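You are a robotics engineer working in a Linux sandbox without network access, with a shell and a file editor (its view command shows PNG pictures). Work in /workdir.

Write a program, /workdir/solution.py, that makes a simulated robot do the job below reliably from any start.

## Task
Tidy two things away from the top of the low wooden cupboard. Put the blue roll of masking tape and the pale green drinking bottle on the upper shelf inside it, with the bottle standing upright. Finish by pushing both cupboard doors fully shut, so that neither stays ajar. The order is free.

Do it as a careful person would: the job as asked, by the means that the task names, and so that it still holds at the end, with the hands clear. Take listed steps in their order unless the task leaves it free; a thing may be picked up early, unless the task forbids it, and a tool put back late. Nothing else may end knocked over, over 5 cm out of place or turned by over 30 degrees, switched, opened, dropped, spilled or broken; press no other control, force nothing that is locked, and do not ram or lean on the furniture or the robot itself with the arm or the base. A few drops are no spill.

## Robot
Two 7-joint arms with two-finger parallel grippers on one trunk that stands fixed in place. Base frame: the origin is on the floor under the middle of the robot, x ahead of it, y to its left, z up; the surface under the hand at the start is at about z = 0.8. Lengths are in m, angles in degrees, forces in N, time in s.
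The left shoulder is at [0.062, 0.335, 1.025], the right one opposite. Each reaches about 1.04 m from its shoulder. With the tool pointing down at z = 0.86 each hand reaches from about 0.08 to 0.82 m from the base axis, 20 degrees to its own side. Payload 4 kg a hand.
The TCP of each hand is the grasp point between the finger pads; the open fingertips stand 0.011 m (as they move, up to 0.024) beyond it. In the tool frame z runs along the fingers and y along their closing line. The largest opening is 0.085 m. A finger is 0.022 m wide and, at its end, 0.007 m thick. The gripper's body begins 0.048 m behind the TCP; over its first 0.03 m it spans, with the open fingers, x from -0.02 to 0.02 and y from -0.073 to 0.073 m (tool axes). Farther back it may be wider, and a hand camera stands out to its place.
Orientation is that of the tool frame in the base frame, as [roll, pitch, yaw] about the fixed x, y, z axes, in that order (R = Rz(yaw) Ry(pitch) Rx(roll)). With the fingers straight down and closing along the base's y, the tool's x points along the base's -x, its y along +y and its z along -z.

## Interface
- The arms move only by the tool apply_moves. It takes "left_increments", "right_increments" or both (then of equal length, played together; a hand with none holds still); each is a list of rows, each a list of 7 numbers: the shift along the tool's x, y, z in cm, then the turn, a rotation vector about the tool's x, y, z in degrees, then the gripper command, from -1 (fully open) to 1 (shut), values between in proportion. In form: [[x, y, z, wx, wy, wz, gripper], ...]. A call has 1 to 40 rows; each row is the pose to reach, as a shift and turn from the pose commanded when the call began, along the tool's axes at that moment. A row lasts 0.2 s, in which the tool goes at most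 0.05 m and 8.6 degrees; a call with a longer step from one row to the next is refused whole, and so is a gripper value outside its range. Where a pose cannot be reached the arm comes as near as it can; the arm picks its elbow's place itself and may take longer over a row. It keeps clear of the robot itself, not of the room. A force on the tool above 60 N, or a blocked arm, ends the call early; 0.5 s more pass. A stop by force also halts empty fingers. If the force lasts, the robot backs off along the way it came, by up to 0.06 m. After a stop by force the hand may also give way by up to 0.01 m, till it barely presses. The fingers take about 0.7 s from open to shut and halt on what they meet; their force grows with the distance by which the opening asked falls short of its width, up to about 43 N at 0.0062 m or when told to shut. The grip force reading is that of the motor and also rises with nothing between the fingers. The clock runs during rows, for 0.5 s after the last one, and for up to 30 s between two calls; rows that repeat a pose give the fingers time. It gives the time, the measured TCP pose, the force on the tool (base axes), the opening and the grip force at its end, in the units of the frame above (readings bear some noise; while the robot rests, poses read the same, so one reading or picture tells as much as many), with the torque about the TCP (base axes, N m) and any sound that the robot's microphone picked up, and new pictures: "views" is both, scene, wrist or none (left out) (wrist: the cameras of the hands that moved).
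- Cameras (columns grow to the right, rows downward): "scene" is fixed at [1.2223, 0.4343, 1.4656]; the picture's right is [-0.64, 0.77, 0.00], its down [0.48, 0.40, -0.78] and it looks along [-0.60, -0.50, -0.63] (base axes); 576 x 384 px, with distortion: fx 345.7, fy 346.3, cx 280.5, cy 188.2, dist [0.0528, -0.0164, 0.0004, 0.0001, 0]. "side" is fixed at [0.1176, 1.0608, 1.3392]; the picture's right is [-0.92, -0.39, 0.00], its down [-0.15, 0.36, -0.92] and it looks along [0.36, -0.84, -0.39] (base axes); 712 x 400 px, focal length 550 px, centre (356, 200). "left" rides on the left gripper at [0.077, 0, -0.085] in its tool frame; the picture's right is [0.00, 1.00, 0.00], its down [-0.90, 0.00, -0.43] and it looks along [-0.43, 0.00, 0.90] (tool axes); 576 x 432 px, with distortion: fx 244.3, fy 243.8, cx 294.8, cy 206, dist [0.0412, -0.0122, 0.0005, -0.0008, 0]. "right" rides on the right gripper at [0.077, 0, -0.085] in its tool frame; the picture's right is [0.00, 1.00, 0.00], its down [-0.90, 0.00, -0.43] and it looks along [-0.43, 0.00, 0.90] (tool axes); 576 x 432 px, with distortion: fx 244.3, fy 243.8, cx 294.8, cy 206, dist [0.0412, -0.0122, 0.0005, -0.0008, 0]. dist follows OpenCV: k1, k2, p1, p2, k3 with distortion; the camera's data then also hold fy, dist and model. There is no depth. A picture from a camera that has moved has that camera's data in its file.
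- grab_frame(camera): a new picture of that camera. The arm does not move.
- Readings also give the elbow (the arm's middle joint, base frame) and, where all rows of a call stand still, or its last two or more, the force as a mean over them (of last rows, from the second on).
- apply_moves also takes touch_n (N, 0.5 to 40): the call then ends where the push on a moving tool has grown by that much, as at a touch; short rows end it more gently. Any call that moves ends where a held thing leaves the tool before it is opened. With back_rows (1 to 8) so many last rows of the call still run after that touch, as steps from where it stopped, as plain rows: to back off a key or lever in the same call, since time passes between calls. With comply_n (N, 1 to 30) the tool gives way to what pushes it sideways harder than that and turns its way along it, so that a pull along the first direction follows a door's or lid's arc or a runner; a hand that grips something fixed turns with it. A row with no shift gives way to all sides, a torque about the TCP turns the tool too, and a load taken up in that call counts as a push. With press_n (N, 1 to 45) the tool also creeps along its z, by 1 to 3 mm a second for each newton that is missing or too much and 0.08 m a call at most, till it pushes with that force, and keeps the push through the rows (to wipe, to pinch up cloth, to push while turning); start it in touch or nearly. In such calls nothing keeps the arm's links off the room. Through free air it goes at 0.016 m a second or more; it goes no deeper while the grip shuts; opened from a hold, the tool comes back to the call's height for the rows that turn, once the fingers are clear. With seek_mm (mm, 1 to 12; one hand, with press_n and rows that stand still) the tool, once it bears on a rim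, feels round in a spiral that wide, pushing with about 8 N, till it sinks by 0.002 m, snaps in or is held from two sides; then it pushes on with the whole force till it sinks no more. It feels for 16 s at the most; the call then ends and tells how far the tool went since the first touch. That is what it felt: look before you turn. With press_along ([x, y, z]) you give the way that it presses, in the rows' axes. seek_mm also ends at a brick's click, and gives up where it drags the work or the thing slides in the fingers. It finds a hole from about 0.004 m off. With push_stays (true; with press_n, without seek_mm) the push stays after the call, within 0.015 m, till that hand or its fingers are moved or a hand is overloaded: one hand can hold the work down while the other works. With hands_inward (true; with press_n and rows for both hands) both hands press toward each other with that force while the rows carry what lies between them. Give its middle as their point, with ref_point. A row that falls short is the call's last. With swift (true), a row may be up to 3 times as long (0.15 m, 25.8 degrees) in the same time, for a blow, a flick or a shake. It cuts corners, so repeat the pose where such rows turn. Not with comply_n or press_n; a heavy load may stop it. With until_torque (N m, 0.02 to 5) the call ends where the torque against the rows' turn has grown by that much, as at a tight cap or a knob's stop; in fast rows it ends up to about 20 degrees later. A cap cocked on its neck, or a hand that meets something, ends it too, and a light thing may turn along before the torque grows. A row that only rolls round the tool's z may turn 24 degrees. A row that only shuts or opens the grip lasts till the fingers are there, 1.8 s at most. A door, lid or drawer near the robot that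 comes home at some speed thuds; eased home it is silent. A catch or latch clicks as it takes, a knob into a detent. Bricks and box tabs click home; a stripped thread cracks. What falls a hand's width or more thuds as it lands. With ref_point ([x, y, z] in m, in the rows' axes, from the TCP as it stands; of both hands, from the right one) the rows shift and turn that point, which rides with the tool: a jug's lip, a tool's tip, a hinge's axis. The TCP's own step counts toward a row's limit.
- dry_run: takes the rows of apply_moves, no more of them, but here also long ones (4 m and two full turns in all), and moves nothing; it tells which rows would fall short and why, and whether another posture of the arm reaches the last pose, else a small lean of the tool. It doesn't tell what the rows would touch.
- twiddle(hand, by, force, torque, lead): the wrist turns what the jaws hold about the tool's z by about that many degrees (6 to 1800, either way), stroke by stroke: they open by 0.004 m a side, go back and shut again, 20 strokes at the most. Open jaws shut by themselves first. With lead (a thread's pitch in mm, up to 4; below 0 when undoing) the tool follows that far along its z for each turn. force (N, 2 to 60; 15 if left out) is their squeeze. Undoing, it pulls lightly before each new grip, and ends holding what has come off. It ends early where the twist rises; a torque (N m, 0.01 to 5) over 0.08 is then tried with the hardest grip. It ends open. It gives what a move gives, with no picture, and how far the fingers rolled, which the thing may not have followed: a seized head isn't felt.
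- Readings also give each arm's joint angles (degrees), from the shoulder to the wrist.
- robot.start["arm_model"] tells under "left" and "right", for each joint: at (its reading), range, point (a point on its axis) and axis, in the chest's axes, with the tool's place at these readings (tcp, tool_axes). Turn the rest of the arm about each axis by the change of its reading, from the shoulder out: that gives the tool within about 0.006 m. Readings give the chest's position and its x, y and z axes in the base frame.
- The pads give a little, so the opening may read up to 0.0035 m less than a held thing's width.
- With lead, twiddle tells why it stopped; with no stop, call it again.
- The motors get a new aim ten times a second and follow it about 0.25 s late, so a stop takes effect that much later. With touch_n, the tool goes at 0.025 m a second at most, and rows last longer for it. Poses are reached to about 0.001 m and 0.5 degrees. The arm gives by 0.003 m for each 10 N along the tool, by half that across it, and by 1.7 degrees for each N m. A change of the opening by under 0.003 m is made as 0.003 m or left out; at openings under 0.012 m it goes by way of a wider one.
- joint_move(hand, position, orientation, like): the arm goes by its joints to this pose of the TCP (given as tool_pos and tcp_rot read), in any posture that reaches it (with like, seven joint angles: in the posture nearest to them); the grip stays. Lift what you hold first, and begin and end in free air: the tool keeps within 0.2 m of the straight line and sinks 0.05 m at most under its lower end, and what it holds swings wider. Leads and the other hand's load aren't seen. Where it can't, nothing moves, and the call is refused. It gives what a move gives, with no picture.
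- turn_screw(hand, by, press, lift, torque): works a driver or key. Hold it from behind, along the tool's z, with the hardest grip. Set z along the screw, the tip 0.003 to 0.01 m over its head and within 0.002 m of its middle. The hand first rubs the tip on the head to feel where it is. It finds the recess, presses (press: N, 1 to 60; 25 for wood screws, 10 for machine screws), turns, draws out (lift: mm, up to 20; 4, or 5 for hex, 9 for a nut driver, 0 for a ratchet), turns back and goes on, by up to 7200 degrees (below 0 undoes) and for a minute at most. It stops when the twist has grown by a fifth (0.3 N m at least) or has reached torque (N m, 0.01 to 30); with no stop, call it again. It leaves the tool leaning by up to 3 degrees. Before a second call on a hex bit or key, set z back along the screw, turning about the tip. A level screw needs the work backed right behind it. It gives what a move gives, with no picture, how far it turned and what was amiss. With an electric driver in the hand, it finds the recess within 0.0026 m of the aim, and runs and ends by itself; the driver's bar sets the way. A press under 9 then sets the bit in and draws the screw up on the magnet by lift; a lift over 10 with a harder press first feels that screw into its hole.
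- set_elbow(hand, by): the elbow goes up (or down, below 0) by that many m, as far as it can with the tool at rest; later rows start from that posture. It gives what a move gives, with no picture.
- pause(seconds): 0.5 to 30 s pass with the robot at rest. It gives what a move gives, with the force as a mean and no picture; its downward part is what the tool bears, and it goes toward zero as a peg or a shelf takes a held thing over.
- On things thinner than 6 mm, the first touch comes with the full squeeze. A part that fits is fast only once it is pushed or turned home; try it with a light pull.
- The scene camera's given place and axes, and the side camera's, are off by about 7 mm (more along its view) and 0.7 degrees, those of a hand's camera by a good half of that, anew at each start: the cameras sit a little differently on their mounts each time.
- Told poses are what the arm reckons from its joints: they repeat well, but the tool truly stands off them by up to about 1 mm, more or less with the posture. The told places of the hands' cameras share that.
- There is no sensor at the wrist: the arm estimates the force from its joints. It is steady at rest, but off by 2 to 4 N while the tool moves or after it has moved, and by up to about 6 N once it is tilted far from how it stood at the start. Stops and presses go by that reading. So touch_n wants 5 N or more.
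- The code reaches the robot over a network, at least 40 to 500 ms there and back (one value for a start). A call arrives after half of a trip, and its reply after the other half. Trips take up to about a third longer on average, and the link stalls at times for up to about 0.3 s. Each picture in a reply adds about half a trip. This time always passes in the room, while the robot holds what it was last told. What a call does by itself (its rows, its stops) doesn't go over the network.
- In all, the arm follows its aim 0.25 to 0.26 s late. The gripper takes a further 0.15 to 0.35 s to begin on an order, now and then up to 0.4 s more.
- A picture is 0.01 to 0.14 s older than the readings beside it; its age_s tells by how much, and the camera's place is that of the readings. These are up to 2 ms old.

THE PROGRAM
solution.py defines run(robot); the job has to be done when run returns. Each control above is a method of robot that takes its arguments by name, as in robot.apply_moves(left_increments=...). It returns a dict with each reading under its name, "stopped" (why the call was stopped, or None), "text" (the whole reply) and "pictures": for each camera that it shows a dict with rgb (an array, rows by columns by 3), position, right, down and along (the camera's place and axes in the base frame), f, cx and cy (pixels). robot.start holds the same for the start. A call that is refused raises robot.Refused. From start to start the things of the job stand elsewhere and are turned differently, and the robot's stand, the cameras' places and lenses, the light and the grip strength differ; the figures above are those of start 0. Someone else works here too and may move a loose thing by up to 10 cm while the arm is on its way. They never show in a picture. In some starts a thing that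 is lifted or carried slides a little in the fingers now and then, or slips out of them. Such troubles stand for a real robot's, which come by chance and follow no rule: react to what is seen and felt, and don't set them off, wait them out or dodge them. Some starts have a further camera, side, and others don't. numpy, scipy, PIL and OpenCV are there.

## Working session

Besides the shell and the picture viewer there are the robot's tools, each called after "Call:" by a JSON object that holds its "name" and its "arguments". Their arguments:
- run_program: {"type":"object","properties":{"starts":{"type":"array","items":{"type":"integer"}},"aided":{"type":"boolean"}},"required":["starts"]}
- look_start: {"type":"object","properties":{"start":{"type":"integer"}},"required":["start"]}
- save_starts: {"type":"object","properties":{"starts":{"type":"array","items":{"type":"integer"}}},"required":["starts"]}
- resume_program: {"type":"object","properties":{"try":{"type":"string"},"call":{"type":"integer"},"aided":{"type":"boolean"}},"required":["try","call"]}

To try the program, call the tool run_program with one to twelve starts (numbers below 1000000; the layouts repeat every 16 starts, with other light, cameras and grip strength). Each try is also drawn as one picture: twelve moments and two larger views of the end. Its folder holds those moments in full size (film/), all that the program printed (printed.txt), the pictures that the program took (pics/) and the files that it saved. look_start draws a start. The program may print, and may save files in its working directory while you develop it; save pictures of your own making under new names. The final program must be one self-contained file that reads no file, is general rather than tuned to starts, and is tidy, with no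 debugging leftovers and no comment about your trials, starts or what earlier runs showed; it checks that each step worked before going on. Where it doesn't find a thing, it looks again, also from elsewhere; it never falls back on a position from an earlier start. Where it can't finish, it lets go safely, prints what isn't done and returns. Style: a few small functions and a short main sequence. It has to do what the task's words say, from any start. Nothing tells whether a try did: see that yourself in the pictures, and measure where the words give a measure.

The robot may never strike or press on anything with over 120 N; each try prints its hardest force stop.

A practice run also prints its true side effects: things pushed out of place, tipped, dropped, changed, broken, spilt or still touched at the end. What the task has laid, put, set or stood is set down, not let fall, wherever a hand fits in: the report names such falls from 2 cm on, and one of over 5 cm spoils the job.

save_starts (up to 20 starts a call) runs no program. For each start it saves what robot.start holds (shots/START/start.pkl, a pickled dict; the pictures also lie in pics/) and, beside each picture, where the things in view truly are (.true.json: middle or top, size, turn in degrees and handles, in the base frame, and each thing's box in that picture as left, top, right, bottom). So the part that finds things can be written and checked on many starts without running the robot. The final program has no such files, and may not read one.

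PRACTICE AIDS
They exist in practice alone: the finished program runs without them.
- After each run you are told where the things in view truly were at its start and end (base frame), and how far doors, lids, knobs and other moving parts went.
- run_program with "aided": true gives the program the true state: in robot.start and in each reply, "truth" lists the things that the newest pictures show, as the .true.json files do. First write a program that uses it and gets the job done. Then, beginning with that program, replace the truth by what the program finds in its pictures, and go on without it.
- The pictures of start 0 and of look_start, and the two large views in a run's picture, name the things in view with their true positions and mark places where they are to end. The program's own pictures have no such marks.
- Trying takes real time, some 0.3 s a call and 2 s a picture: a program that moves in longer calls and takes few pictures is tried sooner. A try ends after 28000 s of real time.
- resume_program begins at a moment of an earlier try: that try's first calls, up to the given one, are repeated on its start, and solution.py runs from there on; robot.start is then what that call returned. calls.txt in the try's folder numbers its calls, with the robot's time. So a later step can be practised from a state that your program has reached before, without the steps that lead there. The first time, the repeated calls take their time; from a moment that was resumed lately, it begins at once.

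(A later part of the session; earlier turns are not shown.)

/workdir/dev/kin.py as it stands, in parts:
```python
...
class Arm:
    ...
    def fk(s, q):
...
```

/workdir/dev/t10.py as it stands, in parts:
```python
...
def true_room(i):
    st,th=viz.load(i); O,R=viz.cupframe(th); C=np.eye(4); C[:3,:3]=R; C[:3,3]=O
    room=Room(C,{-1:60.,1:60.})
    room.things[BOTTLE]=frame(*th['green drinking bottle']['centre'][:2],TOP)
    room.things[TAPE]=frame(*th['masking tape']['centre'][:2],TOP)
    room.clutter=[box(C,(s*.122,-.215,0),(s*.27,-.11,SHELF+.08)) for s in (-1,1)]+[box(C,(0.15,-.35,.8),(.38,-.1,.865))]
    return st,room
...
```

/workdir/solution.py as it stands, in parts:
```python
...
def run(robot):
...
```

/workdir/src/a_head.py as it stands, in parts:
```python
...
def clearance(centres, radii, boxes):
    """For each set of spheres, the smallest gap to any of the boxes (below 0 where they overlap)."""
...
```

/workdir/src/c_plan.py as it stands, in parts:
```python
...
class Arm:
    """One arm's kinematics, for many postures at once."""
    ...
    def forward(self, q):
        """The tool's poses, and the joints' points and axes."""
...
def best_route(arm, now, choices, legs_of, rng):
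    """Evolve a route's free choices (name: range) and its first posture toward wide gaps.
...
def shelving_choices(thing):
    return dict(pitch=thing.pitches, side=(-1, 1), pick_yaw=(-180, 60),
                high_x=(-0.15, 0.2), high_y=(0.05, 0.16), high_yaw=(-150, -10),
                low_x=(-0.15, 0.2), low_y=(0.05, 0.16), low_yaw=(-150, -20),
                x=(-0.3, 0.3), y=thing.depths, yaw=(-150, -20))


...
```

```bash
cd /workdir; ls -la . src dev runs; cat src/a_head.py src/b_things.py
```

```text
.:
total 40
drwxr-xr-x  8 agent agent 4096 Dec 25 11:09 .
drwxr-xr-x 22 root  root  4096 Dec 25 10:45 ..
drwxr-xr-x  2 agent agent 4096 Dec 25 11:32 dev
drwxr-xr-x  2 agent agent 4096 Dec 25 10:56 pics
drwxr-xr-x  7 agent agent 4096 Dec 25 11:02 runs
drwxr-xr-x 78 agent agent 4096 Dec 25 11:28 shots
-rw-r--r--  1 agent agent 4195 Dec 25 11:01 solution.py
drwxr-xr-x  2 agent agent 4096 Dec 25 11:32 src
drwxr-xr-x  3 agent agent 4096 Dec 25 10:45 start0

dev:
total 64
drwxr-xr-x 2 agent agent 4096 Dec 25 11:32 .
drwxr-xr-x 8 agent agent 4096 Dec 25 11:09 ..
-rw-r--r-- 1 agent agent  754 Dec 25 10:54 base.py
-rw-r--r-- 1 agent agent 1803 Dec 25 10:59 kin.py
-rw-r--r-- 1 agent agent  354 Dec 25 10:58 mont.py
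-rw-r--r-- 1 agent agent  805 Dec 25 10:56 t1.py
-rw-r--r-- 1 agent agent 1979 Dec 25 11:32 t10.py
-rw-r--r-- 1 agent agent  813 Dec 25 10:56 t2.py
-rw-r--r-- 1 agent agent  383 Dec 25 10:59 t3.py
-rw-r--r-- 1 agent agent  871 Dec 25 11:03 t4.py
-rw-r--r-- 1 agent agent 1428 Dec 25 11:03 t5.py
-rw-r--r-- 1 agent agent 1897 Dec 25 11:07 t6.py
-rw-r--r-- 1 agent agent 2954 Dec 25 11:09 t7.py
-rw-r--r-- 1 agent agent 2224 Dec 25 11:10 t8.py
-rw-r--r-- 1 agent agent 1785 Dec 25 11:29 t9.py
-rw-r--r-- 1 agent agent 2202 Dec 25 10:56 viz.py

runs:
total 28
drwxr-xr-x 7 agent agent 4096 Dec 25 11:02 .
drwxr-xr-x 8 agent agent 4096 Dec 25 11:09 ..
drwxr-xr-x 4 agent agent 4096 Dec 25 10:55 002_start0
drwxr-xr-x 4 agent agent 4096 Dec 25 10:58 003_start1
drwxr-xr-x 4 agent agent 4096 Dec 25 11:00 004_start1
drwxr-xr-x 4 agent agent 4096 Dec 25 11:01 005_start1
drwxr-xr-x 4 agent agent 4096 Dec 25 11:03 006_start2

src:
total 28
drwxr-xr-x 2 agent agent  4096 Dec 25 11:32 .
drwxr-xr-x 8 agent agent  4096 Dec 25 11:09 ..
-rw-r--r-- 1 agent agent  3419 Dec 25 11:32 a_head.py
-rw-r--r-- 1 agent agent  3632 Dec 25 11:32 b_things.py
-rw-r--r-- 1 agent agent 11577 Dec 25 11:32 c_plan.py
"""Put the bottle and the tape on the cupboard's upper shelf, then push both doors shut.

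Poses are 4x4 matrices in the base frame; lengths are in m and angles in degrees, but postures in
radians. The cupboard's own frame has its origin on the floor midway between the hinges, x toward
the left door, y out of the front and z up.
"""
from dataclasses import dataclass, field

import cv2
import numpy as np
from numpy.linalg import inv, norm
from scipy.optimize import least_squares
from scipy.spatial.transform import Rotation

HANDS = ("left", "right")
DOORS = {"right": -1, "left": 1}
WIDEST = 0.085

# The cupboard's measures, in its own frame.
HALF_WIDTH, FRONT, BACK, TOP, BOARD = 0.4, -0.019, -0.419, 0.8, 0.018
SHELF, SHELF_FRONT = 0.449, -0.035
DOOR_WIDTH, DOOR_FOOT = 0.397, 0.083


class Trouble(Exception):
    """A step did not work."""


# ---------------------------------------------------------------- geometry

def frame(x=0.0, y=0.0, z=0.0, yaw=0.0, pitch=0.0):
    """A pose, or a stack of them where the arguments are arrays."""
    x, y, z, yaw, pitch = np.broadcast_arrays(x, y, z, yaw, pitch)
    pose = np.tile(np.eye(4), x.shape + (1, 1))
    pose[..., :3, :3] = Rotation.from_euler("ZY", np.stack([yaw, pitch], -1), degrees=True).as_matrix()
    pose[..., :3, 3] = np.stack([x, y, z], -1)
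    return pose


def tool(x, y, z, yaw, pitch):
    """The tool at a point, heading along yaw and pitch degrees below level, its camera on top."""
    return frame(x, y, z, yaw, pitch) @ np.array([[0, 0, 1, 0], [0, -1, 0, 0], [1, 0, 0, 0], [0, 0, 0, 1]])


def apply(pose, points):
    return np.asarray(points) @ np.swapaxes(pose[..., :3, :3], -1, -2) + pose[..., None, :3, 3]


def turn_between(a, b):
    """The rotation vector, in the outer frame, that takes a's axes to b's."""
    return Rotation.from_matrix(b[..., :3, :3] @ np.swapaxes(a[..., :3, :3], -1, -2)).as_rotvec()


def straight(a, b, step, turn):
    """Evenly spaced poses after a, up to b; a and b may be stacks of poses."""
    shift, spin = b[..., :3, 3] - a[..., :3, 3], turn_between(a, b)
    count = int(max(norm(shift, axis=-1).max() / step, np.degrees(norm(spin, axis=-1).max()) / turn)) + 1
    poses = np.repeat(a[None], count, 0)
    for pose, part in zip(poses, np.arange(1, count + 1) / count):
        pose[..., :3, 3] += part * shift
        pose[..., :3, :3] = Rotation.from_rotvec(part * spin).as_matrix() @ a[..., :3, :3]
    return poses


def box(pose, corner, opposite):
    """An obstacle between two corners in a frame: the map into its own axes, and its half sizes."""
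    return inv(pose @ frame(*np.add(corner, opposite) / 2)), np.abs(np.subtract(corner, opposite)) / 2


def clearance(centres, radii, boxes):
    """For each set of spheres, the smallest gap to any of the boxes (below 0 where they overlap)."""
    gap = np.full(len(centres), np.inf)
    for into, half in boxes:
        x, y, z = np.moveaxis(np.abs(apply(into, centres)) - half, -1, 0)
        outside = np.sqrt(np.maximum(x, 0) ** 2 + np.maximum(y, 0) ** 2 + np.maximum(z, 0) ** 2)
        inside = np.minimum(np.maximum(np.maximum(x, y), z), 0)
        gap = np.minimum(gap, (outside + inside - radii).min(1))
    return gap


def door_frame(side, angle):
    """On the hinge: x runs along the door to its free edge, and -side * y out of its outer face."""
    return frame(side * (HALF_WIDTH - 0.0015), 0, 0, 90 + side * (90 - angle))


# ---------------------------------------------------------------- the things and the room

@dataclass(frozen=True, eq=False)
class Thing:
    """A round thing. Its frame has its origin in the middle of its foot and z along its axis."""
    name: str
    outline: tuple      # (height, radius) from the foot up
    grip_width: float   # what lies between the shut fingers
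    opening: float      # of the fingers round it
    grip_point: tuple   # the TCP: ahead of the axis, to its side, above the foot
    pitches: tuple      # range of the tool's slope
    stand_off: tuple    # where the hand comes from: back, up
    depths: tuple       # range of its places on the shelf

    @property
    def radius(self):
        return max(radius for _, radius in self.outline)

    @property
    def height(self):
        return self.outline[-1][0]

    def box(self, pose):
        return box(pose, (-self.radius, -self.radius, 0), (self.radius, self.radius, self.height))

    def spheres(self):
        """Spheres (x, y, z, radius) that cover it."""
        if self.height > self.radius:
            return np.array([(0, 0, z, self.radius) for z in np.linspace(0.03, self.height - 0.03, 5)])
        ring = self.radius - self.height / 2
        return np.array([(ring * np.cos(a), ring * np.sin(a), self.height / 2, 0.6 * self.height)
                         for a in np.radians(range(0, 360, 45))])


BOTTLE = Thing("bottle", ((0, 0.033), (0.004, 0.035), (0.155, 0.035), (0.176, 0.025), (0.201, 0.025)),
               0.07, WIDEST, (-0.004, 0, 0.127), (12, 24), (0.14, 0.03), (-0.24, -0.105))
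TAPE = Thing("tape", ((0, 0.056), (0.025, 0.056)),
             0.018, 0.044, (-0.009, 0.047, 0.029), (45, 60), (0.05, 0.09), (-0.2, -0.115))


@dataclass
class Room:
    """What has been seen so far."""
    cupboard: np.ndarray
    doors: dict = field(default_factory=dict)    # side: angle
    things: dict = field(default_factory=dict)   # thing: pose
    clutter: list = field(default_factory=list)  # boxes round whatever else is on the top and the shelf

    def door_boxes(self, side, angle):
        hinge = self.cupboard @ door_frame(side, angle)
        return [box(hinge, (0, 0, 0), (DOOR_WIDTH, side * BOARD, TOP)),
                box(hinge, (0.345, 0, 0.58), (0.361, -side * 0.045, 0.755))]

    def carcass_boxes(self):
        return [box(self.cupboard, (-HALF_WIDTH, BACK, TOP - BOARD), (HALF_WIDTH, FRONT, TOP)),
                box(self.cupboard, (-HALF_WIDTH, BACK, 0), (HALF_WIDTH, SHELF_FRONT, SHELF))] + [
                box(self.cupboard, (side * (HALF_WIDTH - BOARD), BACK, 0), (side * HALF_WIDTH, FRONT, TOP))
                for side in DOORS.values()]

    def boxes(self, but=None):
        """All that the arm keeps off, but for one thing or one door."""
        boxes = [box(self.cupboard, (-3, -2, 0), (3, BACK - 0.005, 3)),  # the wall
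                 box(self.cupboard, (0.54, -1, 0), (2, 0.1, 1.4)),       # the furniture beside
                 box(self.cupboard, (-0.5, 0.69, 0), (2, 2, 0.9))]       # the furniture opposite
        boxes += self.carcass_boxes() + self.clutter
        boxes += [thing.box(pose) for thing, pose in self.things.items() if thing is not but]
        for side, angle in self.doors.items():
            boxes += self.door_boxes(side, angle) if side != but else []
        return boxes


# The robot's own platform, mast and two arm bases.
TRUNK = [box(np.eye(4), (-0.13, -0.46, 0), (0.15, 0.46, 0.745)), box(np.eye(4), (-0.12, -0.06, 0), (0, 0.06, 2)),
         box(np.eye(4), (0.01, 0.28, 0), (0.11, 0.38, 1.07)), box(np.eye(4), (0.01, -0.28, 0), (0.11, -0.38, 1.07))]
```

```bash
cd /workdir; cat src/c_plan.py; cat dev/t10.py; cat dev/viz.py
```

```text
# ---------------------------------------------------------------- the arms and their routes

AMPLE = 0.04  # a gap that needs no widening


def hand_spheres(opening, fingers=True):
    """Spheres (x, y, z, radius) that cover the gripper and its cameras, in the tool's frame."""
    spheres = [(0, 0, z, 0.043) for z in (-0.11, -0.15, -0.19, -0.23)]
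    spheres += [(0, 0, -0.07, 0.028), (0.082, 0, -0.092, 0.024), (-0.042, 0, -0.1, 0.026)]
    tip = 0.024 - 0.013 * (opening / WIDEST) ** 2
    for side in (-1, 1):
        spheres += [(0.058, side * 0.025, -0.145, 0.027), (0, side * 0.048, -0.07, 0.027),
                    (0, side * (0.016 + 0.46 * opening), -0.045, 0.022)]
        if fingers:
            spheres += [(0, side * (opening / 2 + 0.003), tip - back, 0.012) for back in (0.01, 0.032)]
    return np.array(spheres)


def with_load(spheres, thing, in_hand):
    """The hand's spheres and those of a thing that it holds, for a stack of ways to hold it."""
    own = thing.spheres()
    both = np.tile(np.vstack([spheres, own]), (len(in_hand), 1, 1))
    both[:, len(spheres):, :3] = apply(in_hand, own[:, :3])
    return both


class Arm:
    """One arm's kinematics, for many postures at once."""

    # Spheres on the links: from joint, to joint, share of the way, radius with some to spare.
    LINKS = ([(1, 3, part, 0.065) for part in (0.45, 0.62, 0.8)] + [(3, 3, 0, 0.08)]
             + [(3, 5, part, 0.058) for part in (0.2, 0.4, 0.6, 0.8)] + [(5, 5, 0, 0.065)])

    def __init__(self, start, hand):
        model = start["arm_model"][hand]
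        chest, tcp = np.eye(4), np.eye(4)
        chest[:3] = np.column_stack([*start["chest axes"], start["chest position"]])
        tcp[:3] = np.column_stack([*model["tool_axes"], model["tcp"]])
        self.tcp, self.points = chest @ tcp, apply(chest, model["point"])
        self.at, self.limits = np.radians(model["at"]), np.radians(model["range"]).T
        self.axes = np.array(model["axis"]) @ chest[:3, :3].T
        self.axes /= norm(self.axes, axis=1, keepdims=True)

    def forward(self, q):
        """The tool's poses, and the joints' points and axes."""
        link = np.tile(np.eye(4), (len(q), 1, 1))
        points, axes = [], []
        for point, axis, angle in zip(self.points, self.axes, (q - self.at).T):
            points.append(link[:, :3, :3] @ point + link[:, :3, 3])
            axes.append(link[:, :3, :3] @ axis)
            link[:, :3, :3] = link[:, :3, :3] @ Rotation.from_rotvec(angle[:, None] * axis).as_matrix()
            link[:, :3, 3] = points[-1] - link[:, :3, :3] @ point
        return link @ self.tcp, np.stack(points, 1), np.stack(axes, 1)

    def toward(self, q, goals, damping=1e-4):
        """The least joint motion toward the goals, which is how the robot follows its rows."""
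        pose, points, axes = self.forward(q)
        error = np.hstack([goals[:, :3, 3] - pose[:, :3, 3], turn_between(pose, goals)])
        jacobian = np.concatenate([np.cross(axes, pose[:, None, :3, 3] - points), axes], 2)
        gram = np.swapaxes(jacobian, 1, 2) @ jacobian + damping * np.eye(6)
        step = (jacobian @ np.linalg.solve(gram, error[..., None]))[..., 0]
        return step * np.minimum(1, 0.6 / (norm(step, axis=1, keepdims=True) + 1e-9))

    def reach(self, q, goals):
        """Postures at the goals, found from the seeds q; some may not get there."""
        for _ in range(14):
            q = q + self.toward(q, goals, 1e-3)
            q = np.clip((q + np.pi) % (2 * np.pi) - np.pi, *self.limits)
        return q

    def spheres(self, q, on_tool):
        pose, points, _ = self.forward(q)
        links = np.stack([points[:, a] + part * (points[:, b] - points[:, a]) for a, b, part, _ in self.LINKS], 1)
        radii = on_tool[0, :, 3] if on_tool.ndim == 3 else on_tool[:, 3]
        return np.hstack([links, apply(pose, on_tool[..., :3])]), np.r_[[link[3] for link in self.LINKS], radii]

    def slack(self, q):
        """The joints' room to their ends, counted as a gap: 2 mm for each degree beyond 8."""
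        return 0.002 * (np.degrees(np.minimum(q - self.limits[0], self.limits[1] - q).min(1)) - 8)

    def margins(self, q, legs):
        """The least gap on each leg, when the legs are played one after the other from the postures q."""
        margins = np.full((len(legs), len(q)), AMPLE)
        for least, leg in zip(margins, legs):
            for goals in straight(self.forward(q)[0], leg.goal, 0.045, 12):
                step = self.toward(q, goals)
                rest = self.toward(q + step, goals)
                q = q + step + rest
                smooth = 0.2 * np.minimum(0.6 - norm(step, axis=1), 0.3 - 3 * norm(rest, axis=1))
                gap = clearance(*self.spheres(q, leg.on_tool), leg.boxes)
                least[:] = np.minimum.reduce([least, smooth, gap, self.slack(q)])
        return margins.T


@dataclass
class Leg:
    """A straight move of a stack of routes: where it ends, and what must not meet on the way."""
    goal: np.ndarray
    on_tool: np.ndarray
    boxes: list


def best_route(arm, now, choices, legs_of, rng):
    """Evolve a route's free choices (name: range) and its first posture toward wide gaps.

    Gives the least gap, the posture and the choices made.
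    """
    seeds = np.radians([[-90, 0, -60, 40, -150, -100, -150], [90, 70, 60, 120, 150, 100, 150]])
    low, high = np.hstack([seeds, np.array(list(choices.values())).T])
    genes = rng.uniform(low, high, (900, len(low)))
    for spread in np.geomspace(0.15, 0.02, 14):
        legs = legs_of(**dict(zip(choices, genes[:, 7:].T)))
        genes[:, :7] = q = arm.reach(genes[:, :7], legs[0].goal)
        miss = norm(arm.forward(q)[0] - legs[0].goal, axis=(1, 2))
        good = miss <= max(0.002, miss.min())
        genes, q, miss = genes[good], q[good], miss[good]
        margins = arm.margins(q, legs_of(**dict(zip(choices, genes[:, 7:].T)))) - miss[:, None]
        cost = norm(AMPLE - margins, 4, axis=1) + 0.001 * norm(q - now, axis=1)
        order = np.argsort(cost)[:30]
        best, least = genes[order[0]], margins[order[0]].min()
        parents = genes[rng.choice(order, 200)]
        children = parents + spread * (high - low) * rng.normal(size=parents.shape)
        children[:, 7:] = np.clip(children[:, 7:], low[7:], high[7:])
        genes = np.vstack([genes[order], children])
    return least, best[:7], dict(zip(choices, best[7:]))


def joint_path(arm, start, goal, on_tool, boxes, rng):
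    """Postures from start to goal that keep clear: the direct way, or a short one that first draws the arm up."""
    count, parts = 400, np.linspace(0, 1, 10)[1:, None, None]
    boldness = np.linspace(0, 1, count)[:, None]
    corners = [np.tile(start, (count, 1))]
    for share in (1 / 3, 2 / 3):
        via = start + (goal - start) * np.clip(share + boldness * rng.normal(0, 0.4, (count, 7)), 0, 1)
        via[:, 1::2] *= 1 - boldness * rng.uniform(0, 1, (count, 3))
        corners.append(np.clip(via + boldness * rng.normal(0, 0.2, (count, 7)), *(arm.limits + [[0.1], [-0.1]])))
    corners.append(np.tile(goal, (count, 1)))
    paths = np.vstack([corners[0][None]] + [a + parts * (b - a) for a, b in zip(corners, corners[1:])])
    gaps = np.array([clearance(*arm.spheres(q, on_tool), boxes) for q in paths])
    length = np.abs(np.diff(paths, axis=0)).max(2).sum(0)
    best = np.argmin(norm(np.maximum(1.5 * AMPLE - gaps, 0), 4, axis=0) + 0.01 * length)
    if gaps[:, best].min() < min(0.005, gaps[0, best] - 0.002, gaps[-1, best] - 0.002):
        raise Trouble("there is no clear way for the arm")
    return [corner[best] for corner in corners[1:]]


def grip_pose(thing, pitch, side):
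    """The tool's pose in the frame of the thing that it holds."""
    ahead, aside, up = thing.grip_point
    return tool(ahead, np.sign(side) * aside, up, 0, pitch)


CARRY_HEIGHT, HOVER = TOP + 0.09, 0.04


def shelving_choices(thing):
    return dict(pitch=thing.pitches, side=(-1, 1), pick_yaw=(-180, 60),
                high_x=(-0.15, 0.2), high_y=(0.05, 0.16), high_yaw=(-150, -10),
                low_x=(-0.15, 0.2), low_y=(0.05, 0.16), low_yaw=(-150, -20),
                x=(-0.3, 0.3), y=thing.depths, yaw=(-150, -20))


def shelving_poses(room, thing, pitch, side, pick_yaw, high_x, high_y, high_yaw, low_x, low_y, low_yaw, x, y, yaw):
    """The tool's stations from the thing on the top to its place on the shelf, and that place."""
    grip, (back, up) = grip_pose(thing, pitch, side), thing.stand_off
    foot = (inv(room.cupboard) @ room.things[thing])[:3, 3]
    source, place = frame(*foot, pick_yaw), frame(x, y, SHELF, yaw)
    stations = dict(ready=source @ frame(-back, 0, up), grasp=source,
                    lifted=frame(*foot[:2], CARRY_HEIGHT, pick_yaw),
                    high=frame(high_x, high_y, CARRY_HEIGHT, high_yaw),
                    low=frame(low_x, low_y, SHELF + HOVER, low_yaw),
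                    hover=place @ frame(z=HOVER), down=place, clear=place @ frame(-0.6 * back, 0, 0.6 * up))
    return {name: room.cupboard @ pose @ grip for name, pose in stations.items()}, room.cupboard @ place


def shelving_legs(room, thing, own, reserved, **choices):
    at, place = shelving_poses(room, thing, **choices)
    bare, opened = hand_spheres(thing.opening, fingers=False), hand_spheres(thing.opening)
    loaded = with_load(hand_spheres(thing.grip_width), thing, inv(at["down"]) @ place)
    others = own + room.boxes(but=thing)
    placed = others + [thing.box(place)]
    return [Leg(at["ready"], opened, own + room.boxes()), Leg(at["grasp"], bare, others),
            Leg(at["lifted"], bare, others), Leg(at["high"], loaded, others), Leg(at["low"], loaded, others),
            Leg(at["hover"], loaded, others + reserved), Leg(at["down"], bare, others),
            Leg(at["down"], loaded, room.clutter + [t.box(p) for t, p in room.things.items() if t is not thing]),
            Leg(at["clear"], bare, others), Leg(at["low"], opened, placed), Leg(at["high"], opened, others)]


PUSH_CHOICES = dict(radius=(0.22, 0.375), height=(0.7, 0.782), pitch=(10, 70),
                    first_yaw=(-140, 40), last_yaw=(-150, -30))
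FINGERTIP = 0.019  # from the TCP to the middle of the shut fingers' ends


def push_pose(room, side, angle, gap, radius, height, pitch, first_yaw, last_yaw):
    """The shut fingertips this far off the outer face of a door that stands at this angle."""
    tip = (door_frame(side, angle) @ frame(radius, -side * (gap + 0.009), height))[..., :3, 3]
    yaw = last_yaw + (first_yaw - last_yaw) * angle / max(room.doors[side], 45)
    return room.cupboard @ tool(*tip.T, yaw, pitch) @ frame(z=-FINGERTIP)


def push_poses(room, side, **choices):
    """The tool's stations for shutting a door: three to get behind it, those on its arc, one to leave."""
    start = room.doors[side]
    behind = push_pose(room, side, start, 0.035, **choices)
    arc = {angle: push_pose(room, side, angle, 0, **choices) for angle in np.linspace(start, 0, int(start / 5) + 2)}
    return frame(z=0.1) @ behind @ frame(z=-0.04), behind, arc, push_pose(room, side, 0, 0.09, **choices)


def push_legs(room, side, own, **choices):
    above, behind, arc, clear = push_poses(room, side, **choices)
    bare, shut = hand_spheres(0, fingers=False), hand_spheres(0)
    others = own + room.boxes(but=side)
    return ([Leg(goal, shut, own + room.boxes()) for goal in (above, behind)]
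            + [Leg(goal, bare, others + room.door_boxes(side, angle)) for angle, goal in arc.items()]
            + [Leg(clear, bare, others + room.door_boxes(side, 0))])

import sys,time; sys.path.insert(0,'dev')
exec(''.join(open(f'src/{f}.py').read() for f in ('a_head','b_things','c_plan')))
import viz
from functools import partial
np.set_printoptions(precision=3, suppress=True, linewidth=200)
def true_room(i):
    st,th=viz.load(i); O,R=viz.cupframe(th); C=np.eye(4); C[:3,:3]=R; C[:3,3]=O
    room=Room(C,{-1:60.,1:60.})
    room.things[BOTTLE]=frame(*th['green drinking bottle']['centre'][:2],TOP)
    room.things[TAPE]=frame(*th['masking tape']['centre'][:2],TOP)
    room.clutter=[box(C,(s*.122,-.215,0),(s*.27,-.11,SHELF+.08)) for s in (-1,1)]+[box(C,(0.15,-.35,.8),(.38,-.1,.865))]
    return st,room
fmt=lambda d:' '.join(f'{k}={v:.3g}' for k,v in d.items())
if __name__=='__main__':
  rng=np.random.default_rng(0)
  for i in map(int,sys.argv[1:]):
    st,room=true_room(i)
    arms={h:Arm(st,h) for h in HANDS}
    hand=min(HANDS,key=lambda h:norm(arms[h].points[1,:2]-room.cupboard[:2,3]))
    arm=arms[hand]; now=arm.at
    for thing in (BOTTLE,TAPE):
        t0=time.time()
        res=[box(room.cupboard,(-.1,-.17,0),(0.0,-.06,SHELF+0.012))] if thing is BOTTLE else []
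        least,q,ch=best_route(arm,now,shelving_choices(thing),partial(shelving_legs,room,thing,TRUNK,res),rng)
        m=arm.margins(q[None],shelving_legs(room,thing,TRUNK,res,**{k:np.array([v]) for k,v in ch.items()}))
        print(i,hand,thing.name,round(least,3),np.degrees(q).round(),fmt(ch),(m[0]*1000).round(),round(time.time()-t0,1))
        room.things[thing]=shelving_poses(room,thing,**ch)[1]; now=q
    for side in (-1,1):
        for hand in HANDS:
            t0=time.time(); arm=arms[hand]
            least,q,ch=best_route(arm,arm.at,PUSH_CHOICES,partial(push_legs,room,side,TRUNK),rng)
            m=arm.margins(q[None],push_legs(room,side,TRUNK,**{k:np.array([v]) for k,v in ch.items()}))
            print(i,hand,'door',side,round(least,3),np.degrees(q).round(),fmt(ch),(m[0]*1000).round(),round(time.time()-t0,1))
        room.doors[side]=0.
import numpy as np, cv2, pickle, json, glob
def load(i):
    s=pickle.load(open(f'/workdir/shots/{i}/start.pkl','rb'))
    th={}
    for f in glob.glob(f'/workdir/shots/{i}/pics/*.true.json'):
        for t in json.load(open(f))['things']: th[t['name']]=t
    return s,th
def cupframe(th):
    a=np.array(th['left store cupboard door']['pivot'][:2]); b=np.array(th['right store cupboard door']['pivot'][:2])
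    yaw=np.radians(th['top store cupboard shelf']['yaw']+180)
    R=np.array([[np.cos(yaw),-np.sin(yaw),0],[np.sin(yaw),np.cos(yaw),0],[0,0,1]])
    return np.r_[(a+b)/2,0],R
def KD(p):
    return np.array([[p['f'],0,p['cx']],[0,p.get('fy',p['f']),p['cy']],[0,0,1.]]), np.array(p.get('dist',np.zeros(5)),float)
def proj(p,X):
    Rc=np.array([p['right'],p['down'],p['along']]); Y=(np.asarray(X,float)-p['position'])@Rc.T
    K,D=KD(p)
    uv=cv2.projectPoints(Y.reshape(-1,1,3),np.zeros(3),np.zeros(3),K,D)[0].reshape(-1,2)
    uv[(Y[:,2]<0.02)|(np.hypot(Y[:,0],Y[:,1])>1.8*Y[:,2])]=np.nan
    return uv
def ray(p,uv):
    K,D=KD(p); n=cv2.undistortPoints(np.array(uv,float).reshape(-1,1,2),K,D).reshape(-1,2)
    return np.c_[n,np.ones(len(n))]@np.array([p['right'],p['down'],p['along']])
def onz(p,uv,z):
    d=ray(p,uv); return p['position']+d*((z-p['position'][2])/d[:,2])[:,None]
def boxedges(lo,hi):
    import itertools
    c=np.array(list(itertools.product(*zip(lo,hi)))); E=[]
    for i in range(8):
        for b in (1,2,4):
            if not i&b: E.append((c[i],c[i|b]))
    return E
def draw(img,p,edges,S,col=(0,255,0)):
    for a,b in edges:
        uv=proj(p,np.linspace(a,b,30))
        uv=(uv+0.5)*S-0.5
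        for u,v in zip(uv[:-1],uv[1:]):
            if np.isfinite(u).all() and np.isfinite(v).all(): cv2.line(img,tuple(np.round(u*16).astype(int)),tuple(np.round(v*16).astype(int)),col,1,cv2.LINE_AA,4)
def up(p,S): return cv2.resize(np.ascontiguousarray(p['rgb']),None,fx=S,fy=S,interpolation=cv2.INTER_CUBIC)
def save(n,img): cv2.imwrite(f'/workdir/pics/{n}.png',img[...,::-1])
def loadpic(path):
    p=json.load(open(path+'.json')); 
    for k in ('position','right','down','along'): p[k]=np.array(p[k])
    p['rgb']=cv2.imread(path+'.png')[...,::-1].copy(); return p
```

View /workdir/start0/pics/000_scene.png

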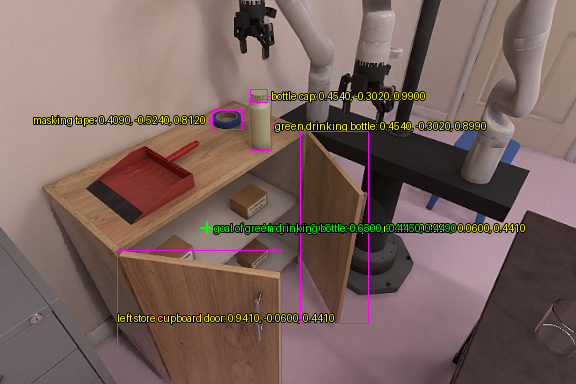

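View /workdir/start0/pics/000_side.png

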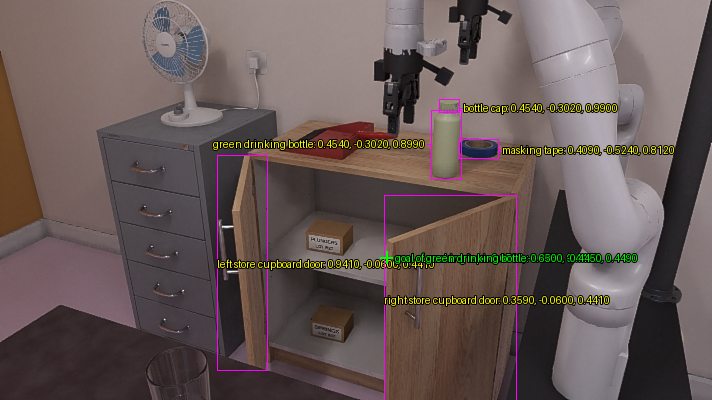

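```bash
cd /workdir; cat solution.py; ls pics runs/006_start2 runs/006_start2/pics; cat shots/0/pics/*scene*.true.json | head -c 3000
```

```text
import numpy as np, cv2, pickle, os, time
from scipy.spatial.transform import Rotation as Rot

def pose_of(r, hand):
    return np.array(r[hand+'_tool_pos']), Rot.from_euler('xyz', r[hand+'_tcp_rot'], degrees=True).as_matrix()

def line_rows(p0, R0, p1, R1, grip, step=0.03, turn=6):
    d = R0.T @ (p1-p0); w = Rot.from_matrix(R0.T @ R1).as_rotvec(degrees=True)
    n = int(max(1, np.ceil(np.linalg.norm(d)/step), np.ceil(np.linalg.norm(w)/turn)))
    return [[*(d*100*k/n), *(w*k/n), grip] for k in range(1, n+1)]

def tool_R(az, pitch):
    a, t = np.radians(az), np.radians(pitch)
    z = np.array([np.cos(a)*np.cos(t), np.sin(a)*np.cos(t), -np.sin(t)])
    y = np.array([np.sin(a), -np.cos(a), 0])
    return np.column_stack([np.cross(y, z), y, z])
import numpy as np
from scipy.spatial.transform import Rotation as Rot

class Arm:
    def __init__(s, start, hand):
        m = start['arm_model'][hand]
        C = np.array(start['chest axes']).T; c = np.array(start['chest position'])
        s.at = np.radians(m['at']); s.lim = np.radians(m['range'])
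        s.pt = np.array(m['point']) @ C.T + c
        s.ax = np.array(m['axis']) @ C.T; s.ax /= np.linalg.norm(s.ax, axis=1)[:, None]
        s.tcp = C @ m['tcp'] + c; s.R = C @ np.array(m['tool_axes']).T
    def fk(s, q):
        q = np.atleast_2d(q); n = len(q)
        R = np.tile(np.eye(3), (n, 1, 1)); t = np.zeros((n, 3)); P = []; A = []
        for j in range(7):
            P.append(R @ s.pt[j] + t); A.append(R @ s.ax[j])
            Rj = Rot.from_rotvec((q[:, j]-s.at[j])[:, None]*s.ax[j]).as_matrix()
            R = R @ Rj
            t = P[-1] - R @ s.pt[j]
        return R @ s.tcp + t, R @ s.R, np.stack(P, 1), np.stack(A, 1)
    def step(s, q, p, R, damp=1e-4, W=None):
        p0, R0, P, A = s.fk(q)
        e = np.concatenate([p-p0, Rot.from_matrix(R @ R0.transpose(0, 2, 1)).as_rotvec()], 1)
        J = np.concatenate([np.cross(A, p0[:, None]-P), A], 2).transpose(0, 2, 1)
        Jw = J if W is None else J*W
        dq = (Jw.transpose(0, 2, 1) @ np.linalg.solve(J @ Jw.transpose(0, 2, 1) + damp*np.eye(6), e[..., None]))[..., 0]
        return dq, e, J

def cupframe(truth):
    th={t['name']:t for t in truth}
    a=np.array(th['left store cupboard door']['pivot'][:2]); b=np.array(th['right store cupboard door']['pivot'][:2])
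    yaw=np.radians(th['top store cupboard shelf']['yaw']+180)
    R=np.array([[np.cos(yaw),-np.sin(yaw),0],[np.sin(yaw),np.cos(yaw),0],[0,0,1]])
    return np.r_[(a+b)/2,0],R

def run(robot):
    r = robot.start
    O, C = cupframe(r['truth'])
    log = []
    def jm(hand, p, R, like):
        nonlocal r
        r = robot.joint_move(hand=hand, position=[float(v) for v in p], orientation=[float(v) for v in Rot.from_matrix(R).as_euler('xyz', degrees=True)], like=like)
        print('jm', hand, r['clock'], r[hand+'_tool_pos'], r[hand+'_tcp_rot'], r[hand+'_joint angles'], r[hand+'_elbow'], r['stopped'])
    def go(hand, p1, R1, grip=-1, **kw):
        nonlocal r
        p0, R0 = pose_of(r, hand)
        rows = line_rows(p0, R0, np.array(p1), R1, grip)
        r = robot.apply_moves(**{hand+'_increments': [[float(v) for v in x] for x in rows]}, **kw)
        log.append((hand, p1, R1, {k: v for k, v in r.items() if k != 'pictures'}))
        print(hand, len(rows), r['clock'], r[hand+'_tool_pos'], r[hand+'_tcp_rot'], r[hand+'_joint angles'], r[hand+'_elbow'], r['stopped'])
    W = lambda x: O + C @ np.array(x)
    cam = r['pictures']['side']
    p = cam['position'] + 0.5*cam['along']
    p[2] = 0.83
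    print(p, cam['along'])
    az = np.degrees(np.arctan2(cam['along'][1], cam['along'][0]))
    go('left', [p[0], p[1], 1.1], tool_R(180, 90))
    jm('left', [p[0], p[1], 1.1], tool_R(az, 90), [0, 20, 0, 80, 0, 80, -60])
    go('left', p, tool_R(az, 90))
    robot.grab_frame(camera='side')
    go('left', p, tool_R(az+90, 90))
    robot.grab_frame(camera='side')
    go('left', p, tool_R(az+180, 90), grip=1, views='wrist')
    robot.grab_frame(camera='side')
    go('left', p, tool_R(az+90, 90), grip=0)
    go('left', p, tool_R(az, 90), grip=0)
    go('left', p, tool_R(az-90, 90), grip=1)
    robot.grab_frame(camera='side')
    pickle.dump(log, open('log.pkl', 'wb'))
pics:
a.png
b.png
m_left_0.png
m_left_1.png
m_right_0.png
m_right_1.png
m_scene_0.png
m_scene_1.png
m_side_0.png
m_side_1.png

runs/006_start2:
calls.txt
film
film.png
log.pkl
pics
printed.txt
solution.py

runs/006_start2/pics:
000_left.json
000_left.png
000_right.json
000_right.png
000_scene.json
000_scene.png
000_side.json
000_side.png
005_side.json
005_side.png
008_side.json
008_side.png
009_left.json
009_left.png
010_side.json
010_side.png
016_side.json
016_side.png
{"time_s": 0.0, "things": [{"name": "masking tape", "centre": [0.409, -0.524, 0.812], "size": [0.112, 0.112, 0.025], "yaw": 128.0, "tilt": 0, "foot_top_z": [0.8, 0.825], "box": [212, 110, 242, 129]}, {"name": "top store cupboard shelf", "top": [0.65, -0.445, 0.449], "size": [0.756, 0.364], "yaw": 180.0}, {"name": "green drinking bottle", "centre": [0.454, -0.302, 0.899], "size": [0.07, 0.07, 0.198], "yaw": 149.0, "tilt": 0, "foot_top_z": [0.8, 0.998], "box": [249, 99, 271, 150]}, {"name": "left store cupboard door", "centre": [0.941, -0.06, 0.441], "handles": [[0.905, 0.096, 0.67]], "moves": "turns", "axis": [0.0, 0.0, -1.0], "pivot": [1.048, -0.228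, 0.44], "now": 60.0, "shut_open": [0.0, 108.0], "box": [117, 250, 281, 387]}, {"name": "right store cupboard door", "centre": [0.359, -0.06, 0.441], "handles": [[0.395, 0.096, 0.67]], "moves": "turns", "axis": [0.0, 0.0, 1.0], "pivot": [0.251, -0.228, 0.44], "now": 60.0, "shut_open": [0.0, 108.0], "box": [300, 131, 368, 323]}, {"name": "bottle cap", "centre": [0.454, -0.302, 0.99], "size": [0.05, 0.05, 0.022], "yaw": 149.0, "tilt": 0, "foot_top_z": [0.979, 1.001], "box": [250, 89, 267, 102]}]}
```

```bash
cd /workdir; python3 - <<'E'
import re
s=open('src/a_head.py').read()
old=s[s.index('def clearance'):s.index('def door_frame')]
new='''def clearance(centres, radii, boxes):
    """For each set of spheres, the smallest gap to any of the boxes (below 0 where they overlap)."""
    points = np.vstack([centres.reshape(-1, 3).T, np.ones(centres[..., 0].size)]).astype(np.float32)
    nearest = np.full(points.shape[1], np.inf, np.float32)
    for into, half in boxes:
        beyond = np.abs(np.float32(into[:3]) @ points) - np.float32(half[:, None])
        outside = np.sqrt(np.square(np.maximum(beyond, 0)).sum(0))
        nearest = np.minimum(nearest, outside + np.minimum(beyond.max(0), 0))
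    return (nearest.reshape(centres.shape[:2]) - radii).min(1)


'''
s=s.replace(old,new)
open('src/a_head.py','w').write(s)
s=open('src/c_plan.py').read()
old=s[s.index('    def forward'):s.index('    def toward')]
new='''    def forward(self, q):
        """The tool's poses, and the joints' points and axes."""
        link, points, axes = np.eye(4)[None], [], []
        for point, axis, twist, angle in zip(self.points, self.axes, self.twists, (q - self.at).T[..., None, None]):
            link = link @ (np.eye(4) + np.sin(angle) * twist + (1 - np.cos(angle)) * (twist @ twist))
            points.append(link[:, :3, :3] @ point + link[:, :3, 3])
            axes.append(link[:, :3, :3] @ axis)
        return link @ self.tcp, np.stack(points, 1), np.stack(axes, 1)

'''
s=s.replace(old,new)
s=s.replace('''        self.axes /= norm(self.axes, axis=1, keepdims=True)
''','''        self.axes /= norm(self.axes, axis=1, keepdims=True)
        self.twists = np.zeros((7, 4, 4))
        self.twists[:, :3, :3] = np.cross(np.eye(3), self.axes[:, None])
        self.twists[:, :3, 3] = np.cross(self.points, self.axes)
''')
open('src/c_plan.py','w').write(s)
E
cat > dev/t11.py <<'E'
import sys; sys.argv=sys.argv[:1]
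exec(open('dev/t10.py').read())
import cProfile,pstats,kin
st,room=true_room(0); arm=Arm(st,'right'); a2=kin.Arm(st,'right')
q=np.random.randn(3,7); print(arm.forward(q)[0][:,:3,3]-a2.fk(q)[0])
rng=np.random.default_rng(0)
cProfile.run("best_route(arm,arm.at,shelving_choices(BOTTLE),partial(shelving_legs,room,BOTTLE,TRUNK,[]),rng)",'/tmp/p')
pstats.Stats('/tmp/p').sort_stats('tottime').print_stats(10)
E
python3 dev/t11.py; python3 -c "import scipy,numpy,cv2;print(scipy.__version__,numpy.__version__,cv2.__version__)"
```

```text
[[ 0.  0. -0.]
 [-0.  0.  0.]
 [-0. -0. -0.]]
1.16.1 2.3.5 4.12.0Traceback (most recent call last):
  File "/workdir/dev/t11.py", line 7, in <module>
    cProfile.run("best_route(arm,arm.at,shelving_choices(BOTTLE),partial(shelving_legs,room,BOTTLE,TRUNK,[]),rng)",'/tmp/p')
    ~~~~~~~~~~~~^^^^^^^^^^^^^^^^^^^^^^^^^^^^^^^^^^^^^^^^^^^^^^^^^^^^^^^^^^^^^^^^^^^^^^^^^^^^^^^^^^^^^^^^^^^^^^^^^^^^^^^^^^^^
    return _pyprofile._Utils(Profile).run(statement, filename, sort)
           ~~~~~~~~~~~~~~~~~~~~~~~~~~~~~~^^^^^^^^^^^^^^^^^^^^^^^^^^^
    prof.run(statement)
    ~~~~~~~~^^^^^^^^^^^
    return self.runctx(cmd, dict, dict)
           ~~~~~~~~~~~^^^^^^^^^^^^^^^^^
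    exec(cmd, globals, locals)
    ~~~~^^^^^^^^^^^^^^^^^^^^^^
  File "<string>", line 1, in <module>
  File "<string>", line 279, in best_route
  File "<string>", line 252, in margins
  File "<string>", line 75, in clearance
ValueError: operands could not be broadcast together with shapes (3,4,6474) (3,1) 
```

```bash
cd /workdir; python3 - <<'E'
s=open('src/a_head.py').read()
old=s[s.index('def clearance'):s.index('def door_frame')]
new='''def clearance(centres, radii, boxes):
    """For each set of spheres, the smallest gap to any of the boxes (below 0 where they overlap)."""
    points = np.concatenate([centres, np.ones_like(centres[..., :1])], -1).swapaxes(1, 2).astype(np.float32, "C")
    nearest = np.inf
    for into, half in boxes:
        beyond = np.abs(np.float32(into[..., :3, :]) @ points).swapaxes(0, 1).copy() - np.float32(half[:, None, None])
        outside = np.sqrt(np.square(np.maximum(beyond, 0)).sum(0))
        nearest = np.minimum(nearest, outside + np.minimum(beyond.max(0), 0))
    return (nearest - radii).min(1)


'''
s=s.replace(old,new)
open('src/a_head.py','w').write(s)
E
python3 dev/t11.py | tail -22
```

```text
 [ 0. -0.  0.]
 [-0.  0. -0.]]
Fri Dec 25 11:37:15 2026    /tmp/p

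         1172999 function calls in 8.535 seconds

   Ordered by: internal time
   List reduced from 178 to 10 due to restriction <10>

   ncalls  tottime  percall  cumtime  percall filename:lineno(function)
     3418    2.219    0.001    2.514    0.001 <string>:208(forward)
     1018    1.160    0.001    1.584    0.002 <string>:70(clearance)
     2386    0.648    0.000    2.594    0.001 <string>:49(turn_between)
     2232    0.430    0.000    5.207    0.002 <string>:217(toward)
    55494    0.321    0.000    0.321    0.000 {method 'reduce' of 'numpy.ufunc' objects}
    18955    0.121    0.000    0.121    0.000 {method 'copy' of 'numpy.ndarray' objects}
```

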